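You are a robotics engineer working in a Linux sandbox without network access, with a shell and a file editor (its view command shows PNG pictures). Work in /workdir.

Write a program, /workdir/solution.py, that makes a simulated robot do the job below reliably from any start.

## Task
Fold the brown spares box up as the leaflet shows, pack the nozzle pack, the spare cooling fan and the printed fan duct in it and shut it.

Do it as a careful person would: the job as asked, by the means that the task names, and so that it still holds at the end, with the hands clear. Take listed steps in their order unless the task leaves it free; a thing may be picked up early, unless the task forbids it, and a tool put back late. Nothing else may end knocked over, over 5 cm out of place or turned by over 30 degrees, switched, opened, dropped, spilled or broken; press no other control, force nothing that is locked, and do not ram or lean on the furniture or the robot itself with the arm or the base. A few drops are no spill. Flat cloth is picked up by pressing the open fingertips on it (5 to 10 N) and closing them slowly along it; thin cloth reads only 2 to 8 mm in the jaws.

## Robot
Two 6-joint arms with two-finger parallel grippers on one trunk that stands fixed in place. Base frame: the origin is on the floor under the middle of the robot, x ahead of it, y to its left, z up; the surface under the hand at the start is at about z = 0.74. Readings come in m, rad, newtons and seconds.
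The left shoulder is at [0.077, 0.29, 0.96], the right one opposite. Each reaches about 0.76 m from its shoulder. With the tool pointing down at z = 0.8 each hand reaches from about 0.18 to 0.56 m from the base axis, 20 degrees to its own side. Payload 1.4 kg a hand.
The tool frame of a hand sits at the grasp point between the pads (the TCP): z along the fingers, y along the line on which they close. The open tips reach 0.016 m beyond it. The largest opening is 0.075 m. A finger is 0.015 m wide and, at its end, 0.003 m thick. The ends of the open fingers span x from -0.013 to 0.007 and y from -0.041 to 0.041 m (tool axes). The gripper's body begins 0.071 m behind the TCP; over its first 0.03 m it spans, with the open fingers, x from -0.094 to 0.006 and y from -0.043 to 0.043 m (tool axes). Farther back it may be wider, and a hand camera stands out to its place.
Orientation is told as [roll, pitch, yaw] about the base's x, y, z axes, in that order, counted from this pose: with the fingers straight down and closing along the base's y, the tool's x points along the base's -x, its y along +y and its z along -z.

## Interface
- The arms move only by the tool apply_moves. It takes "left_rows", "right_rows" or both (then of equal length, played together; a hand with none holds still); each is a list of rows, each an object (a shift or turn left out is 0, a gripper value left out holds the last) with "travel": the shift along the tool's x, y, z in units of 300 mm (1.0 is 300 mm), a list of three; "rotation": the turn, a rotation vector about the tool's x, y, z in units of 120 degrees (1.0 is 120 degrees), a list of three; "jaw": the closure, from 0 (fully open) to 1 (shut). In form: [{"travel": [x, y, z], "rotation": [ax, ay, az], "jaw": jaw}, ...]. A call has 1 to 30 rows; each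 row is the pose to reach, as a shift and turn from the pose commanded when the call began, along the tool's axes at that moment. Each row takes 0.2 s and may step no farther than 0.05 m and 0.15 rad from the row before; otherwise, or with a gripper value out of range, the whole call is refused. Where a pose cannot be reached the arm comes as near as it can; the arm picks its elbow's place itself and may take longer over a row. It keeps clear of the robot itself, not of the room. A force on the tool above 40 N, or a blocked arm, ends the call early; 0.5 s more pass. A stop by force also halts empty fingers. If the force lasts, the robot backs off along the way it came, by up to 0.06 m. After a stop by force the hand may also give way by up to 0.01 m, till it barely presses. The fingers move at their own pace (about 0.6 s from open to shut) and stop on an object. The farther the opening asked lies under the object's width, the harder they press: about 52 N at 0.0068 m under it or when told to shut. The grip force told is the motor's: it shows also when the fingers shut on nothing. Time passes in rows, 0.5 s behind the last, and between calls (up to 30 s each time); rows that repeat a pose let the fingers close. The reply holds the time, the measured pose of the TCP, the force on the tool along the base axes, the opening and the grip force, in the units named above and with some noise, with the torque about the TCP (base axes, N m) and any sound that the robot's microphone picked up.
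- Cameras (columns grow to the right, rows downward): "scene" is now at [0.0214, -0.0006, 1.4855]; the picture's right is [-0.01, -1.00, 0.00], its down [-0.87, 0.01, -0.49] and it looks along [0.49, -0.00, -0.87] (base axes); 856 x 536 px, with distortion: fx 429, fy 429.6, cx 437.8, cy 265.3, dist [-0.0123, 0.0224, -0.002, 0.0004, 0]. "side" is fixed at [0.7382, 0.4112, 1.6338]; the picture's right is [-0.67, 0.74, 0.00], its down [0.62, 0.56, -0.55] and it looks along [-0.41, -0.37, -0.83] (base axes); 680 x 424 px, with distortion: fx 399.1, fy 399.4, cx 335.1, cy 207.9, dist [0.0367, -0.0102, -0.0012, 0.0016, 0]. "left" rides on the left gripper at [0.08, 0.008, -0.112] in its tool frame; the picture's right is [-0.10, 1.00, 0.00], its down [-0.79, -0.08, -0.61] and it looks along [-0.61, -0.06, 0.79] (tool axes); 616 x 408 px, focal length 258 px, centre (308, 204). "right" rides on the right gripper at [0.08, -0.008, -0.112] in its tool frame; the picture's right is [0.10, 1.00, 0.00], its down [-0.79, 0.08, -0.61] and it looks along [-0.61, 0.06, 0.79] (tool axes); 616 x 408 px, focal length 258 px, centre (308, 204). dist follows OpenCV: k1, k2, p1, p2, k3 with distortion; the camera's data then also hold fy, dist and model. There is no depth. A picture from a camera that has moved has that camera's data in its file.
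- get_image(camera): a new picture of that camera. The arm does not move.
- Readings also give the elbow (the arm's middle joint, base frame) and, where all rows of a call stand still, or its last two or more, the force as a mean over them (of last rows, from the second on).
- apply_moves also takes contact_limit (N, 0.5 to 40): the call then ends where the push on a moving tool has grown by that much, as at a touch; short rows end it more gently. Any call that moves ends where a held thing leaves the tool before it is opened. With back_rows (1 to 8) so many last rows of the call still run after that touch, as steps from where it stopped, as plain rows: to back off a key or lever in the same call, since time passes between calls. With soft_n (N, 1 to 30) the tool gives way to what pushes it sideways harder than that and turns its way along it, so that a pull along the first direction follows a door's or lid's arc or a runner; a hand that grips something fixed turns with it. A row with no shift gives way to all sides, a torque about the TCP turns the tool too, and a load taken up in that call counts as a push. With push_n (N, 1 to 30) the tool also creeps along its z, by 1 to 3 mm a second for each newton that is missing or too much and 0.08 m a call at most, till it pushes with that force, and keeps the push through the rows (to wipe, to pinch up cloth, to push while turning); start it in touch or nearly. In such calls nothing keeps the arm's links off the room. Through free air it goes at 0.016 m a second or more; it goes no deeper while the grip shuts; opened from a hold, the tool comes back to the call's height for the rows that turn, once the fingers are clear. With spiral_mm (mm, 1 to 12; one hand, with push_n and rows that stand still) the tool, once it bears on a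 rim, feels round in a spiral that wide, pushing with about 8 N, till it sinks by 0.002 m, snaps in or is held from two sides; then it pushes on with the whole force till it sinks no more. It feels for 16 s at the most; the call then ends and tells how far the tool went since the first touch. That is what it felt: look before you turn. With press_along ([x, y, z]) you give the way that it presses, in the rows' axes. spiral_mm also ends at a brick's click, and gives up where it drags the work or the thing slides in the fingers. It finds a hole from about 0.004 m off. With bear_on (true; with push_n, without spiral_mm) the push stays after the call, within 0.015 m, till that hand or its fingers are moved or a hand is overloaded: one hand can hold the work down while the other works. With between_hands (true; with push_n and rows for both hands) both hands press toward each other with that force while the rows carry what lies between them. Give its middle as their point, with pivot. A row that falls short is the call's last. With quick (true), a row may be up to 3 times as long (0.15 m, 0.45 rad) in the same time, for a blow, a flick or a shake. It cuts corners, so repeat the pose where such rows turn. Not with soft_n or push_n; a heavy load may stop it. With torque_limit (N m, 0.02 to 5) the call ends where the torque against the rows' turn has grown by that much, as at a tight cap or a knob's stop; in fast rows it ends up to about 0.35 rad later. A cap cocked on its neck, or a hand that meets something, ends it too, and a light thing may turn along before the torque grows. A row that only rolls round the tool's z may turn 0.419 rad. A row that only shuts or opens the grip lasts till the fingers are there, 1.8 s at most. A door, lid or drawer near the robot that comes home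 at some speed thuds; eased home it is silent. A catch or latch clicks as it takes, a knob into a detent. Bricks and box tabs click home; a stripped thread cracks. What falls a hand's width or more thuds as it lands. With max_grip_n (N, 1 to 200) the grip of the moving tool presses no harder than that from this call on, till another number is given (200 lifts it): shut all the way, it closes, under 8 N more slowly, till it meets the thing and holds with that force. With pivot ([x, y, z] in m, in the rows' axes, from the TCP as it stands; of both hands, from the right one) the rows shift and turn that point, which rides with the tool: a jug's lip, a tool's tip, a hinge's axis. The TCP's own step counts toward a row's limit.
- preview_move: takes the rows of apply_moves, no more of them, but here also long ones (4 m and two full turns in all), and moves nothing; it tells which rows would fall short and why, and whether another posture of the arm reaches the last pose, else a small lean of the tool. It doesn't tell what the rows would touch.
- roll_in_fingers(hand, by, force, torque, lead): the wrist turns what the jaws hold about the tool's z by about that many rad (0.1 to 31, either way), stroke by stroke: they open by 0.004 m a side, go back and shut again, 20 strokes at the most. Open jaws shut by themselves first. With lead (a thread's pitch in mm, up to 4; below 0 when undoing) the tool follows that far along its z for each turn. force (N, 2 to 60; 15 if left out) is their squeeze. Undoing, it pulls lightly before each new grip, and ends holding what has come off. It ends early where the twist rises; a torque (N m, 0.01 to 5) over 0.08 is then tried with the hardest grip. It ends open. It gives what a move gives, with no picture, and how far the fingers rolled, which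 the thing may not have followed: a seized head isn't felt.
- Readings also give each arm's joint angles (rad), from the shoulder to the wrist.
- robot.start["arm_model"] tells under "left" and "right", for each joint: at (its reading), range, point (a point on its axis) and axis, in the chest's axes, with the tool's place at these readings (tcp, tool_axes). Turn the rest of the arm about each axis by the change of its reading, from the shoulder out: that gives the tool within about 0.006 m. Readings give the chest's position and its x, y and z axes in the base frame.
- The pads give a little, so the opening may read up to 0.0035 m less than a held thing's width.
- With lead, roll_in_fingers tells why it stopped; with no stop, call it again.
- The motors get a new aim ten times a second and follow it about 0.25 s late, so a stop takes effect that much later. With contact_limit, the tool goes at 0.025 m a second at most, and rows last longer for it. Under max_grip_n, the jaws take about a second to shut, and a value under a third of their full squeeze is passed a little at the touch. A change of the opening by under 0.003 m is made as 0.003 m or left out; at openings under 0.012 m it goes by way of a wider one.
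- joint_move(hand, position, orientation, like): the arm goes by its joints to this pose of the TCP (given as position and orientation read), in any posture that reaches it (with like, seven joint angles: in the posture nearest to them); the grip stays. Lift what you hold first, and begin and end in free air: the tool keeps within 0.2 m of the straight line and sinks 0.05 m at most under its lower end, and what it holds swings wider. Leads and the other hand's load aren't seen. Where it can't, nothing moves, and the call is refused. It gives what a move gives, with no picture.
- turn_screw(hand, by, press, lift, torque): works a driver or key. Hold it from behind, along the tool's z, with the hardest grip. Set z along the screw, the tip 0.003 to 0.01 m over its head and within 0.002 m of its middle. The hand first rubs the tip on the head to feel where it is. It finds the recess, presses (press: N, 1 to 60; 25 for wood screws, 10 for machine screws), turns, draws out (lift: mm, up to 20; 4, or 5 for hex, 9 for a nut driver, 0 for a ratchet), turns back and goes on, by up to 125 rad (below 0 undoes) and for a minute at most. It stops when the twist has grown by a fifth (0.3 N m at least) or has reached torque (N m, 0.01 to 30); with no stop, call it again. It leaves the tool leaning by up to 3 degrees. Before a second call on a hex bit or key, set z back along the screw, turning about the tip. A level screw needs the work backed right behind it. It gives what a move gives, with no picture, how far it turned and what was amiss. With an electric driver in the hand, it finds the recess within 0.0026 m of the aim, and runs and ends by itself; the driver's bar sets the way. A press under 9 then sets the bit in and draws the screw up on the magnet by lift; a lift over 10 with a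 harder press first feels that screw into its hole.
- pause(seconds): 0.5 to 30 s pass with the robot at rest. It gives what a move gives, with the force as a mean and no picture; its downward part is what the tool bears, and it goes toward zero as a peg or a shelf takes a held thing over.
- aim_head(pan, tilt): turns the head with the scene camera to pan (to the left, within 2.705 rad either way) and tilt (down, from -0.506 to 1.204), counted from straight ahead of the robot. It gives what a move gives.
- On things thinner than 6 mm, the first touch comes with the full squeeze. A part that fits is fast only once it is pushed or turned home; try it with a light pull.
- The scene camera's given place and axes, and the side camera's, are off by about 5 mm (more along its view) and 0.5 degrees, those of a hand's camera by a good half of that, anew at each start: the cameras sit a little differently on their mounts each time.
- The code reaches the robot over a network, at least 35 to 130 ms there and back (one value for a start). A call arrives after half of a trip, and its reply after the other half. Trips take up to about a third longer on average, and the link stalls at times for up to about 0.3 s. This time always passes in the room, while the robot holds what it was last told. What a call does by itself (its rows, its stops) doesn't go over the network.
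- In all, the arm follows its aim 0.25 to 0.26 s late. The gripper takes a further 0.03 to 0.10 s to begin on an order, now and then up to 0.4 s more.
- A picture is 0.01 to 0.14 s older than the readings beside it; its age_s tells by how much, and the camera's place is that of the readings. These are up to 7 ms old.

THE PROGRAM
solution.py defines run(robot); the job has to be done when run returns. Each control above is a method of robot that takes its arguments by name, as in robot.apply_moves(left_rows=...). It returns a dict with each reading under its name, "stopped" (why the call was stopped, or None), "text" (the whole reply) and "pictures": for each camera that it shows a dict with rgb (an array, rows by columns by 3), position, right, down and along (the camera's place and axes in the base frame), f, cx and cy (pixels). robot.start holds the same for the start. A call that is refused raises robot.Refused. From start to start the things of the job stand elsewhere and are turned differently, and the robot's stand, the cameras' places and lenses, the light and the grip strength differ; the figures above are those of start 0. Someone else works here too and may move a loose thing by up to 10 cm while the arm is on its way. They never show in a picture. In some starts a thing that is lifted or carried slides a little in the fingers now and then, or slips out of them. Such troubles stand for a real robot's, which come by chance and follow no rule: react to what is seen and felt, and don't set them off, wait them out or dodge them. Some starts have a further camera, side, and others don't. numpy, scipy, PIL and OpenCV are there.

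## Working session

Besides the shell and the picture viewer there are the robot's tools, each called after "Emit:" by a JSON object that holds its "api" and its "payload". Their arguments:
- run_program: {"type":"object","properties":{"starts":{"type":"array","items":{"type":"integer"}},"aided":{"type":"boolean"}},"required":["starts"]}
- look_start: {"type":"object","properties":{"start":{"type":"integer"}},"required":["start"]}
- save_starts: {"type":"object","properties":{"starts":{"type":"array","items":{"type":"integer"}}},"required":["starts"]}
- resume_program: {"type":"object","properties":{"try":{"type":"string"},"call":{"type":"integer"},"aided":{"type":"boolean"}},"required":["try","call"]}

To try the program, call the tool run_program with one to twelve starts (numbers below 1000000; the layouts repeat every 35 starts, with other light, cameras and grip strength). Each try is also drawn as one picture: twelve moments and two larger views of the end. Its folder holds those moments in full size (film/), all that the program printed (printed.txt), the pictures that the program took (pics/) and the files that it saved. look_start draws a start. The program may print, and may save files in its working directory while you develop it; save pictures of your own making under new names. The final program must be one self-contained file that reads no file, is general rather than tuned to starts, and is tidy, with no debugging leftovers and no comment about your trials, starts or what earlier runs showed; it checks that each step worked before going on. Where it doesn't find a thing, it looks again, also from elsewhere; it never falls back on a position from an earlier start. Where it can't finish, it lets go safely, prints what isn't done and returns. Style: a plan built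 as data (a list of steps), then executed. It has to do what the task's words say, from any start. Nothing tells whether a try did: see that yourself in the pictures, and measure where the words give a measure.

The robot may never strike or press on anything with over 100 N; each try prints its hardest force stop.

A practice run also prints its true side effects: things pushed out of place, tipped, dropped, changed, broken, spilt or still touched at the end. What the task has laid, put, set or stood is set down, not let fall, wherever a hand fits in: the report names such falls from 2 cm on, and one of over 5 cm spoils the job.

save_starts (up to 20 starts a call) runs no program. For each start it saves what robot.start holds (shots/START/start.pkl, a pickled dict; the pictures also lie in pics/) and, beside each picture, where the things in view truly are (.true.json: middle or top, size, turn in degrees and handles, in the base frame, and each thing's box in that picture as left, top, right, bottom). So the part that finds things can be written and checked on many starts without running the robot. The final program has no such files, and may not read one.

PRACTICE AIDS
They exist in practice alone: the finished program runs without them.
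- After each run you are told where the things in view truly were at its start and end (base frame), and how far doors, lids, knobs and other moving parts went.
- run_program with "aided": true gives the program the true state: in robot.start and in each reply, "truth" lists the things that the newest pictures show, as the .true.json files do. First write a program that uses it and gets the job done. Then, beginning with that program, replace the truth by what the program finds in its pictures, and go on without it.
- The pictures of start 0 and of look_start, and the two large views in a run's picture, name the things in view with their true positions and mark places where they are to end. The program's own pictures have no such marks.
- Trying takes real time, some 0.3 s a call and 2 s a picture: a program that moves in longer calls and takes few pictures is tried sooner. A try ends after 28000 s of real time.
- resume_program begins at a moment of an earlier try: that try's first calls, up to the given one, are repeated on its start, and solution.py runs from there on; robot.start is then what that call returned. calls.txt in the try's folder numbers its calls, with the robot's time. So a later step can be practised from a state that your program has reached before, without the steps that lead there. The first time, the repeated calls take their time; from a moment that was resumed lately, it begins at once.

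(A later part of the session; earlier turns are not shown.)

```bash
cd /workdir && wc -l src/* && cat src/60_fold.py
```

```text
    78 src/00_head.py
   167 src/10_box.py
   155 src/20_arm.py
   156 src/30_vision.py
   234 src/40_belief.py
   106 src/45_room.py
   115 src/47_find.py
   262 src/50_rig.py
   155 src/55_survey.py
   534 src/60_fold.py
   160 src/70_pack.py
   148 src/90_plan.py
     8 src/99_run.py
  2278 total
# ---------------------------------------------------------------- folding

SETTING = 10          # seconds for which a crease is held bent


def rest_angle(peak):
    """Where a crease springs back to after it was held at this angle."""
    return max(0.0, 0.61 * peak - 2.3)


def peak_for(rest):
    return (rest + 2.3) / 0.61


def pinch_course(length, start, inset, most_lean, peak):
    """Panel angle, lean of the hand and gap (degrees, mm) while a panel is pinched up.

    One fingertip presses on the card inset mm inside the crease. The other finger takes the panel's edge, and
    the hand leans over so that the edge need not slide on it until the panel is steep enough to do so.
    """
    def edge(angle):
        return np.array([inset + length * cos(angle) + 1.4 * sin(angle), length * sin(angle) - 1.4 * cos(angle) - 1.4])

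    course, height = [], max(edge(start)[1], 0)
    for angle in np.arange(start, peak + 2, 2.0):
        corner = edge(angle)
        lean = np.degrees(np.arctan2(corner[1], corner[0]) - np.arcsin(min(1, height / norm(corner))))
        if lean > most_lean and angle - most_lean < 42:
            break
        lean = min(max([lean, min(angle - 55, 30)] + [row[1] for row in course[-1:]]), most_lean)
        closing = np.array([cos(lean), sin(lean)])
        if corner @ closing < 4:
            break
        across = (inset * sin(angle) + 1.4 + 1.4 * cos(angle)) / sin(angle - lean) if angle > 90 + lean else np.inf
        course.append((angle, lean, across if angle > 90 + lean else corner @ closing))
    return course


def held(box, name, spot, heading, flip, gap=0.0):
    """The hand with a panel between its pads: tips at spot, fingers toward heading (mm and degrees, lying flat)."""
    axes = box.turns[INDEX[name]]
    R = tool_axes(axes @ (cos(heading), sin(heading), 0), closing=flip * axes[:, 2])
    return Pose(box.at(*spot, 0, on=name) + 0.006 * R[:, 0], R, gap)


class Folder(Surveyor):
    """Folds single creases."""

    def __init__(self, robot):
        super().__init__(robot)
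        self.lane = None      # how far inside the table's edge the box has to lie at least, and at what y
        self.tried = []       # pinches made; one that has to be made again is made in another way if it can be

    def plan_pinch(self, hand, name, length, start, insets, peak, places, leans):
        """The way of pinching that gets the panel farthest: inset, place along the crease, finger, pitch, lean."""
        ways, touching = [], moved_by(name)
        for inset, along, inner, pitch in product(insets, places, (1, -1), (0, -15, -30)):
            crease = Crease(self.box, name, along)
            for lean in leans:
                course = pinch_course(length, start, inset, lean, peak)
                rows = course[:-1:8] + course[-1:]
                wide = self.pinch_pose(crease, inset, inner, pitch, (0, rows[0][1], rows[0][2] + 12), 22, 0.3 * (start < 9))
                poses = [self.pinch_pose(crease, inset, inner, pitch, row, 22) for row in rows]
                ease = self.ease(hand, [wide] + poses, touching)
                if ease:
                    score = min(course[-1][0], peak) + 40 * min(ease, 0.3) - abs(pitch) / 5 - abs(along) / 20
                    score -= 15 * self.tried.count((name, round(start / 15), inner, pitch))
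                    ways.append((score - abs(inset - insets[0]) / 3, inset, along, inner, pitch, lean))
                    break
        if not ways:
            raise Setback(f"the {hand} arm does not reach the {name}")
        return max(ways)[1:]

    @staticmethod
    def pinch_pose(crease, inset, inner, pitch, row, press=0.0, share=0.0):
        _, lean, gap = row
        force = -press * crease.up
        return Pose(crease.at(-inset, 0, 1.4), crease.astride(90 + lean, inner, pitch), min(gap / 1000, OPEN), inner,
                    force, np.cross(crease.way(lean) * share * gap / 1000, force))

    def pinch(self, hand, name, length, peak, insets, places=(0,), steepest=60):
        """One stroke that bends a panel up from card that lies on the table; returns the angle reached."""
        start = max(0.0, self.box[name])
        leans = [lean for lean in (60, 50, 45, 40, 35, 30, 25, 20) if lean <= min(steepest, 45 if start < 9 else 60)]
        inset, along, inner, pitch, lean = self.plan_pinch(hand, name, length, start, insets, peak, places, leans)
        course = pinch_course(length, start, inset, lean, peak)
        self.tried.append((name, round(start / 15), inner, pitch))
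        log('  pinch',name,f'start {start:.0f} inset {inset:.0f}',along,inner,pitch,lean,np.round(course[-1]))

        def pose(row, *load):
            return self.pinch_pose(crease, inset, inner, pitch, row, *load)

        def extent(box):
            corners = np.vstack([box.corners(n) for n in moved_by(name) if abs(AXIS[INDEX[n]] @ AXIS[INDEX[name]]) > 0.5])
            return ((corners - crease.origin) @ np.column_stack([crease.out, crease.up])).max(0) * 1000

        crease = Crease(self.box, name, along)
        width, height = extent(self.box)
        wide = (*course[0][:2], max(course[0][2], inset + width) + 12)
        aside = crease.out * max(0, wide[2] - 75) / 1000
        over = crease.up * (height + 22) / 1000 + aside
        self.go(hand, pose(wide).changed(over))
        self.look(hand)
        crease = Crease(self.box, name, along)
        flat = 0.2 * (start < 9)
        self.belief.unsettle(name)
        self.follow(0.005, **{hand: [pose(wide).changed(over), pose(wide).changed(0.005 * crease.up + aside),
                                     pose(wide).changed(0.003 * crease.up), pose(wide).changed(-0.001 * crease.up),
                                     pose(wide, 22, 1.5 * flat)]})
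        self.follow(0.002, 10, 0.006, **{hand: [pose(course[0], 22, flat)] * 3})
        trace('bite',self,hand)
        rest, lean = rest_angle(course[-1][0]), course[-1][1]
        width, height = extent(self.box.folded(**{name: rest}))
        loose = (rest, 0.4 * lean, min(74, inset + max(width, 0) + 14))
        away = pose(loose).changed(crease.up * (max(height, length) + 15) / 1000)
        try:
            self.follow(0.006, 10, 0.005, **{hand: [pose(row, 22) for row in course[2:-1:3] + course[-1:]]})
            trace('bent',self,hand)
            self.wait(SETTING)
            self.follow(**{hand: [pose((0, lean, course[-1][2] + 6), 15), pose(loose, 12), pose(loose), away]})
        except Setback:
            self.follow(**{hand: [self.goal[hand].by(inner).changed(0.004 * crease.up, gap=OPEN), away.changed(0.01 * Z, gap=OPEN)]})
        trace('off',self,hand)
        self.belief.loosen(0.006, 2)
        if course[-1][0] > 130:
            self.belief.expect(10, **{ear: self.box[ear] for ear in moved_by(name)[1:]})
        return course[-1][0]

    def raise_panel(self, hand, name, length, rest, enough, inside=(3, 45), beyond=10, **options):
        """Pinch a panel up till it stays at an angle of enough or more, aiming at rest."""
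        for _ in range(8):
            start = max(0.0, self.box[name])
            if start >= enough:
                return
            beyond += 6 * (start > enough - 12)
            inset = inside[0] if start < 9 else np.clip(63 - length * cos(start), *inside)
            insets = [inset] + [inset - less for less in (8, 16) if inset - less > inside[0]]
            peak = peak_for(rest) + beyond if rest < 92 or start > 50 else 105
            peak = self.pinch(hand, name, length, peak, insets, **options)
            self.gauge(hand, name, min(start, 60), max(start, rest_angle(peak - 0.8 * beyond)))
        if self.box[name] < enough:
            raise Setback(f"the {name} does not stay up")

    def grip_card(self, hand, wide, shut):
        """Move in on a panel with the fingers apart and shut them on its faces."""
        self.follow(0.005, **{hand: [wide.changed(-0.03 * wide.R[:, 2]), wide]})
        self.follow(0.004, **{hand: [shut] * 3})
        trace('grip %.1f' % (self.arms[hand].gap*1e3),self,hand)
        if not 0.0007 < self.arms[hand].gap < 0.005:
            raise Setback("the fingers have missed the card")

    def plan_ear(self, hand, name, peak, holds):
        """The grip on an ear's faces that turns it farthest, its angles and the arm's postures."""
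        sx, sy = np.sign(PIVOT[INDEX[name], :2])
        ways, start = [], self.box[name]
        for pitch, flip in product((0, 12, -12, 24, -24), (1, -1)):
            grip = (sx * 117, sy * 106), 90 + 90 * sx + pitch, flip
            for first in (start, start + 12, start + 24):
                angles = np.linspace(first, peak, int((peak - first) / 8) + 2)
                poses = [held(self.box.folded(**{name: a}), name, *grip, CARD) for a in angles]
                postures, margins = self.rehearse(hand, poses, moved_by(name))
                if len(postures) > 2:
                    room = min(self.plan_pin(OTHER[hand], *holds, postures[::3])[0], 0.3)
                    score = angles[len(postures) - 1] + 20 * min(margins[-1], 0.3) - (first - start) / 4 - abs(pitch) / 5
                    ways.append((score + 30 * room + 1000 * min(room, 0), -len(ways), grip, angles[:len(postures)], postures))
                    break
        if not ways:
            raise Setback(f"the {hand} arm does not reach the {name}")
        return max(ways)[2:]

    def bend_ear(self, hand, name, peak):
        """Grip an ear by its faces and turn it inward while the other hand holds the box; returns the angle reached."""
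        side, sx = "side" + name[-1], np.sign(PIVOT[INDEX[name], 0])
        holds = [(-sx * 55, -92, 1.4), (-sx * 72, -100, 1.4)], (-35, -45, -20)
        grip, angles, postures = self.plan_ear(hand, name, peak, holds)
        log('  bend',name,fm(np.hstack(grip)),np.round(angles[[0,-1]]))

        def pose(angle, gap=0.0, back=0.0, upright=True):
            there = held(self.box.folded(**{name: angle, side: 88 if upright else self.box[side]}), name, *grip, gap)
            return there.changed(-back * there.R[:, 2], force=-2 * Z * (upright and not gap))

        wide = 0.024 + (angles[0] - self.box[name]) / 900
        self.go(hand, pose(angles[0], wide, 0.035, False))
        self.pin(OTHER[hand], holds[0], 10, holds[1], postures[::3])
        self.look(hand)
        self.belief.unsettle(name)
        self.grip_card(hand, pose(angles[0], wide, upright=False), pose(angles[0], upright=False))
        self.follow(**{hand: [pose(angle) for angle in angles]})
        trace('bent',self,'lr')
        self.wait(SETTING)
        rest = max(rest_angle(angles[-1]), angles[0])
        self.follow(**{hand: [pose(angle) for angle in np.linspace(angles[-1], rest, 6)]})
        self.follow(**{hand: [pose(rest, 0.024)] * 3 + [pose(rest, 0.024, 0.035)]})
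        self.unpin(OTHER[hand])
        self.park(OTHER[hand])
        trace('off',self,hand)
        self.belief.loosen(0.005, 2, 3)
        return angles[-1]

    def fold_ear(self, hand, name):
        for _ in range(4):
            start = self.box[name]
            if start > 82:
                return
            peak = self.bend_ear(hand, name, peak_for(92))
            self.gauge(hand, name, start, max(start, rest_angle(peak)))
        raise Setback(f"the {name} does not stay in")

    def box_course(self):
        """The box on its way to lying square in its lane, within easy reach and clear of board and leaflet."""
        box, (inside, y) = self.box, self.lane
        middle = box.at(*BLANK_MIDDLE)
        rim = (np.einsum("nij,nj->ni", box.turns[EDGE_PANEL], EDGE_POINT) + box.shifts[EDGE_PANEL] - middle)[::4] @ box.R
        xs, ys = self.table_edge + np.arange(inside, 0.3, 0.01), np.arange(0.08, 0.42, 0.01)
        grid, course = np.array(list(product(xs, ys, [middle[2]]))), []
        handy = np.array([0.41, y + 0.05, middle[2]])
        for yaw in np.linspace(box.yaw, 0, int(abs(box.yaw) / 10) + 2)[1:]:
            R = about(Z, yaw)
            room = [block_distance(grid[:, None] + rim @ R.T, *self.room.blocks[name]) for name in ("board", "leaflet")]
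            cost = norm((grid - handy) * (2, 1, 0)) + 30 * np.maximum(0.025 - np.min(room, (0, 2)), 0)
            course.append(Box(grid[cost.argmin()] - R @ BLANK_MIDDLE / 1000, R, box.angles))
        return course

    def slide_box(self, hand, course):
        """Grip a raised side and take the box along as much of the course as the arm can."""
        def poses(name, along, pitch, flip):
            sx = AWAY[INDEX[name], 0]
            return [held(box, name, (sx * 119, along), 90 + 90 * sx + pitch, flip) for box in [self.box] + course]

        def worth(way):
            postures, margins = self.rehearse(hand, poses(*way))
            return len(postures) + min(margins[-1], 0.4) - abs(way[2]) / 300 - abs(way[1]) / 600 if postures else 0

        sides = [name for name in ("sideL", "sideR") if self.box[name] > 25]
        way = max(product(sides, (0, 25, -25), (0, 20, -20), (1, -1)), key=worth)
        count = int(worth(way) + 0.2)
        log('  slide',way,count,len(course),fm(course[-1].p,1e3))
        if count < 2:
            raise Setback(f"the {hand} arm cannot move the box")

        def opened(pose, back):
            return pose.changed(-back * pose.R[:, 2], gap=0.03)

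        self.go(hand, opened(poses(*way)[0], 0.04))
        self.look(hand)
        stroke = poses(*way)[:count]
        self.grip_card(hand, opened(stroke[0], 0), stroke[0])
        self.follow(0.006, **{hand: [pose.changed(force=-Z) for pose in stroke[1:]]})
        trace('slid',self,hand)
        self.follow(**{hand: [opened(stroke[-1], 0)] * 3 + [opened(stroke[-1], 0.04)]})
        self.belief.place(*course[count - 2].p[:2], course[count - 2].yaw, 0.008, 4)
        self.look(hand)
        trace('off',self,hand)

    def lay_box(self, hand, *lane):
        self.lane = lane
        for _ in range(6):
            course = self.box_course()
            if abs(self.box.yaw) < 5 and (abs(course[-1].p - self.box.p) < (0.012, 0.03, 1)).all():
                return
            self.slide_box(hand, course)
        raise Setback("the box does not slide into place")

    def pin_pose(self, spot, yaw, lean, pitch):
        return Pose(self.box.at(*spot), self.box.R @ about(X, -lean) @ about(Z, yaw) @ about(Y, pitch) @ DOWN, 0.0)

    def plan_pin(self, hand, spots, leans, others=(), boxes=()):
        """The worth and the way of holding the box down on one of these spots (mm), leaning toward the lid by one of leans.

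        The hand stays clear of the other arm in the postures others, and of the box as it will be in boxes.
        """
        others = [balls(self.arms[OTHER[hand]], q, 0.04) for q in others]

        def worth(way):
            there = self.pin_pose(*way).changed(0.003 * Z)
            postures, margins = self.rehearse(hand, [there], ())
            if not postures:
                return -2
            points = balls(self.arms[hand], postures[0], 0.0)
            aloof = norm(points - there.tip) > 0.02
            room = min([self.room.clearance(hand, postures[0], 0.0, other=other) for other in others]
                       + [(box.distance(points) - RADII)[aloof].min() + 0.01 for box in boxes])
            return min(margins[0], 0.3) + 20 * min(room, 0.02) + way[3] / 300 - abs(way[2] - leans[0]) / 300 - abs(way[1]) / 1500

        return max((worth(way), way) for way in product(spots, (0, 45, -45, 180, 135, -135), leans, (0, -15, -30)))

    def pin(self, hand, spots, push, leans, others=(), boxes=()):
        """Hold the box down with the shut fingertips."""
        worth, way = self.plan_pin(hand, spots, leans, [*others, self.arms[OTHER[hand]].q], boxes)
        log('  pin',way,round(worth,2))
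        if worth < -0.05:
            raise Setback(f"the {hand} hand finds no place to hold the box down")
        self.go(hand, self.pin_pose(*way).changed(0.04 * Z))
        self.look(hand)
        there = self.pin_pose(*way)
        self.follow(0.005, **{hand: [there.changed(0.015 * Z), there.changed(-0.002 * Z), there.changed(force=-push * Z)]})
        trace('pinned',self,hand)

    def unpin(self, hand):
        there = self.goal[hand].changed(force=(0, 0, 0))
        self.follow(0.005, **{hand: [there, there.changed(0.02 * Z), there.changed(0.03 * Z - 0.04 * there.R[:, 2])]})

    def staple(self, hand):
        """Push the front wall upright with one finger, roll its inner wall down with the other and squeeze them."""
        wall, inner = self.box["front"], self.box["inner"]

        def poses(finger, lean, pitch):
            crease, out = Crease(self.box, "front", -15), []
            for w in (wall - 10, wall, 65, 77, 89):
                tilt, over = np.interp(w, (53, 89), (38, 28)), np.interp(w, (53, 89), (0.008, 0.012))
                R, tip = crease.astride(90 - tilt, finger, pitch), crease.at(55.6, w, -1.4) - over * crease.way(max(w, 90 - tilt))
                out.append(Pose(tip, R, 0.034, -finger))
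            for t, i, reach, tilt, gap, inward, down in ((0, 112, 29, 28, 0.035, 2, 2), (0, 128, 33, (28 + lean) / 2, 0.034, 1, 5),
                                                         (20, 132, 36, lean, 0.023, 0, 7)):
                tip = self.box.folded(front=89, top=t, inner=i).at(-15, -124.7 - reach, -1.4, on="inner")
                R = crease.astride(90 - tilt, finger, pitch)
                out.append(Pose(tip, R, gap, finger, self.box.R @ (0, inward, -down)))
            out.append(Pose(crease.at(18, 90, 3), R, 0.008, force=-4 * Z))
            return [out[0].changed(0.06 * Z)] + out

        way = max(product((1, -1), (0, 10, 20), (-45, -35)),
                  key=lambda w: min(self.ease(hand, poses(*w)), 0.3) - w[1] / 100)
        log('  staple',way,self.ease(hand, poses(*way)))
        self.go(hand, poses(*way)[0].changed(gap=0.05))
        self.look(hand)
        stroke = poses(*way)
        self.belief.unsettle("front", "top", "inner")
        self.follow(**{hand: stroke[:2]})
        for pose in stroke[2:-4]:
            self.insist(hand, pose, 4, 0.003)
            trace('wall '+fm(self.box.R.T@self.goal[hand].force,1,1),self,hand)
        self.follow(0.002, **{hand: stroke[-4:-2]})
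        trace('tuck',self,hand)
        self.wait(1)
        self.follow(0.002, **{hand: stroke[-2:]})
        trace('close',self,hand)
        self.follow(0.003, bite=0.009, **{hand: [stroke[-1]] * 3})
        self.wait(3)
        trace('squeeze',self,hand)
        self.unpin(OTHER[hand])
        loose = stroke[-1].changed(-0.004 * Z, gap=0.014, force=(0, 0, 0))
        self.follow(0.002, **{hand: [self.here(hand).changed(gap=0.014), loose]})
        trace('loose',self,hand)
        self.belief.expect(3, sideL=89, sideR=89, fearL=90, fearR=90)
        self.belief.expect(4, front=89, top=50, inner=121)

    def press_ridge(self, hand):
        """Press the top of the roll down with the slanted edge of the shut fingers."""
        other = self.other_balls(hand)

        def pose(along, heading, lean):
            toward = self.box.R @ (cos(heading), sin(heading), 0)
            R = tool_axes(-Z * cos(lean) - toward * sin(lean), camera=-toward)
            return Pose(self.box.at(along, -63.5, 54) , R, 0.0)

        def worth(way):
            postures, margins = self.rehearse(hand, [pose(*way)], ("front", "top", "inner", "fearL", "fearR"))
            if not postures:
                return -1
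            room = self.room.clearance(hand, postures[0], 0.0, other=other)
            return min(margins[0], 0.3) + 10 * min(room, 0.03)

        way = max(product((70, 55), range(50, 131, 20), (22,)), key=worth)
        log('  press',way,worth(way))
        there = pose(*way)
        back = there.changed(0.025 * Z + 0.04 * self.box.R[:, 1])
        self.go(hand, back)
        self.look(hand)
        there = pose(*way)
        self.belief.unsettle("front", "top", "inner")
        self.follow(0.004, **{hand: [there.changed(0.012 * Z), there.changed(-0.002 * Z)]})
        holder, holding, self.heard = OTHER[hand], self.goal[OTHER[hand]], ""

        def press(push):
            self.persist(hand, there.changed(-0.003 * Z, force=-push * Z), 0.003)
            self.wait(2)
            trace('press %d' % push,self,'lr')

        def close(gap):
            self.persist(holder, holding.changed(gap=gap), 0.002, 5)

        press(22)
        for gap, push in ((0.0103, 26), (0.0095, 26), (0.0087, 28), (0.0079, 28), (0.0095, 32)):
            close(gap)
            press(push)
            if "click" in self.heard:
                close(0.016)
                press(30)
                press(33)
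                break
        self.follow(0.003, **{hand: [there, there.changed(0.012 * Z), back, back.changed(self.box.R @ (0, 0.07, 0.04))]})
        free = self.here(holder).changed(gap=0.03)
        if "click" not in self.heard:
            free = free.changed(-0.014 * self.box.R[:, 1], gap=OPEN)
        self.follow(0.004, **{holder: [free] * 3 + [free.changed(0.06 * Z)]})
        trace('off',self,'lr')

    def lift_lid(self, hand):
        """Lift the lid by its flap, so that the back wall's crease gives and a finger finds room behind the lid."""
        flap = self.box["flap"]
        if self.box["back"] > 22:
            return

        def stages(steepest):
            ways = np.linspace((self.box["back"], self.box["lid"]), (steepest - flap + 6, 6), 6)
            return [self.box.folded(back=b, lid=l, flap=min(flap, steepest - b - l)) for b, l in ways]

        def worth(way):
            steepest, *grip = way
            poses = [held(box, "flap", *grip, CARD) for box in stages(steepest)]
            return min(self.ease(hand, poses, moved_by("back")), 0.25) + steepest / 300 - abs(grip[1] + 90) / 500

        steepest, *grip = way = max(product((125, 115), [(0, 272), (-30, 272)], (-90, -75, -60, -105), (1, -1)), key=worth)
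        log('  back',way,worth(way))
        postures = self.rehearse(hand, [held(box, "flap", *grip, CARD) for box in stages(steepest)], moved_by("back"))[0]
        self.pin(OTHER[hand], [(0, -5, 1.4), (30, -10, 1.4), (-30, -10, 1.4)], 12, (-20, -30), postures[-1:])

        def pose(box, gap=0.0, back=0.0):
            there = held(box, "flap", *grip, gap)
            return there.changed(-back * there.R[:, 2])

        self.go(hand, pose(self.box, 0.024, 0.035))
        self.look(hand)
        way = stages(steepest)
        self.belief.unsettle("back", "lid")
        self.grip_card(hand, pose(way[0], 0.024), pose(way[0]))
        self.follow(**{hand: [pose(box) for box in way[1:]]})
        trace('lift',self,'lr')
        self.wait(SETTING)
        rest = self.box.folded(back=rest_angle(way[-1]["back"]) - 6, lid=0)
        self.follow(**{hand: [pose(way[-2]), pose(rest)]})
        self.follow(**{hand: [pose(rest, 0.045)] * 3 + [pose(rest, 0.045, 0.04)]})
        self.unpin(OTHER[hand])
        trace('off',self,'lr')
        self.belief.expect(6, back=rest["back"], lid=0, flap=flap)
        self.look(hand)
        if self.box["back"] < 20:
            raise Setback("the lid does not stay lifted")

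    def sweep(self, hand, last):
        """Push the lid from behind till the back wall stands and the lid's crease is at the last angle."""
        back, lid = self.box["back"], min(self.box["lid"], last - 10)
        course = [(back, lid, 105), ((back + 90) / 2, lid + 3, 100), (88, lid + 8, 80),
                  (90, max(lid + 8, min(last - 8, 42)), 52), (88, last, 46)]

        def poses(finger, pitch):
            out = []
            for k, (b, l, reach) in enumerate(course):
                tip = self.box.folded(back=b, lid=l).at(0, 118.1 + reach, -1.4, on="lid")
                R = Crease(self.box, "back").astride(np.interp(b + l, (40, 110), (40, 48)), finger, pitch)
                out.append(Pose(tip, R, 0.062 if k < 4 else 0.055, finger))
            behind = out[0].changed(self.box.R @ (0, 0.035, 0))
            return [behind.changed(self.box.R @ (0, 0.02, 0.04)), behind] + out

        way = max(product((1, -1), (0, -15, -30)), key=lambda w: min(self.ease(hand, poses(*w), moved_by("back")), 0.3) + w[1] / 300)
        postures = self.rehearse(hand, poses(*way), moved_by("back"))[0]
        log('  sweep',way,self.ease(hand, poses(*way), moved_by("back")))
        self.pin(OTHER[hand], [(0, -65.7, 50.4)], 10, (-45, -40), postures[-1:],
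                 [self.box.folded(back=88, lid=angle) for angle in (last - 15, last)])
        self.go(hand, poses(*way)[0])
        stroke = poses(*way)
        self.belief.unsettle("back", "lid")
        self.follow(**{hand: stroke[:4]})
        trace('swept',self,'lr')
        for pose in stroke[4:]:
            self.insist(hand, pose, 4)
            trace('swept '+fm(self.box.R.T@self.goal[hand].force,1,1),self,'lr')
        self.belief.expect(2, back=88)
        self.belief.expect(6, lid=last)

    def stand_lid(self, hand):
        self.sweep(hand, 38)
        self.wait(SETTING)
        here = self.goal[hand].changed(force=(0, 0, 0))
        self.follow(**{hand: here.changed(self.box.R @ (0, 0.13, 0.02))})
        self.unpin(OTHER[hand])
        trace('off',self,'lr')
        self.belief.expect(6, back=47, lid=20)
        self.look(hand)
        if self.box["back"] < 38:
            raise Setback("the back wall does not stay up")

    def tuck_flap(self, hand):
        """Push the flap's edge in over the front wall with the side of the fingers, and let the other hand shut the lid."""
        pusher = OTHER[hand]
        out, block = self.goal[hand].changed(force=(0, 0, 0)), self.goal[pusher]

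        def pitched(y, z, lean, pitch):
            return Pose(self.box.at(0, y, z), self.box.R @ about(X, lean) @ about(Y, pitch) @ DOWN, 0.0)

        paddle = partial(pitched, pitch=max((0, -10, -20, -30), key=lambda pitch: pitch / 300 + min(
            self.ease(hand, [pitched(-100, 70, 15, pitch), pitched(-55, 63, 15, pitch)]), 0.25)))
        log('  paddle',paddle.keywords)

        def cradle(lid, forward, down):
            return block.changed(tip=self.box.folded(back=89, lid=lid).at(0, 162, -1.4, on="lid"), force=self.box.R @ (0, -forward, -down))

        def lid_angle():
            tip = self.here(pusher).by(block.finger).tip - Crease(self.box, "lid").origin
            return np.degrees(np.arctan2(norm(tip[:2] @ self.box.R[:2, 1:2]), tip[2] - CARD / 2))

        self.follow(0.005, **{pusher: cradle(66, 0.5, 2.5)})
        self.follow(0.005, **{hand: [out, out.changed(self.box.R @ (0, -0.03, 0.012)), paddle(-100, 70, 15)]})
        with suppress(Setback):
            self.look(hand)
        log('  tuck',fm([self.box["lid"],self.box["flap"],self.box['back']]))
        self.belief.unsettle("back", "lid")
        self.follow(0.003, **{hand: paddle(-88, 74, 15)})
        for y, z, push in ((-72, 68, 1), (-61, 64, 1.5)):
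            self.follow(0.003, **{pusher: cradle(66, push, 2.5)})
            self.insist(hand, paddle(y, z, 17), 5, 0.003)
            trace('flap '+fm(self.box.R.T@self.goal[hand].force,1,1),self,'lr')
        self.insist(hand, paddle(-60, 57, 17), 5, 0.003)
        trace('low',self,'lr')
        for down in (5, 7, 9, 12, 15, 18):
            self.follow(0.003, **{pusher: cradle(72, 1.5, down)})
            rubbing = self.goal[hand]
            self.follow(0.004, **{hand: [rubbing.changed(self.box.R[:, 0] * shift) for shift in (0.012, -0.012, 0)]})
            trace('push %d %.0f' % (down, lid_angle()),self,'lr')
            if lid_angle() > 79:
                break
        else:
            raise Setback("the flap does not go in")
        self.follow(0.004, **{hand: paddle(-92, 66, 25), pusher: cradle(82, 0, 6)})
        trace('out',self,'lr')
        for down in (6, 8, 10, 12):
            self.follow(0.002, **{pusher: cradle(90, 0, down)})
            trace('home %.0f' % lid_angle(),self,'lr')
            if lid_angle() > 89:
                break
        self.wait(SETTING)
        free = self.here(pusher).by(block.finger)
        self.follow(0.003, **{pusher: [free, free.changed(0.004 * Z, gap=OPEN), free.changed(self.box.R @ (0, 0.05, 0.04), gap=OPEN)]})
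        trace('off',self,'lr')
```

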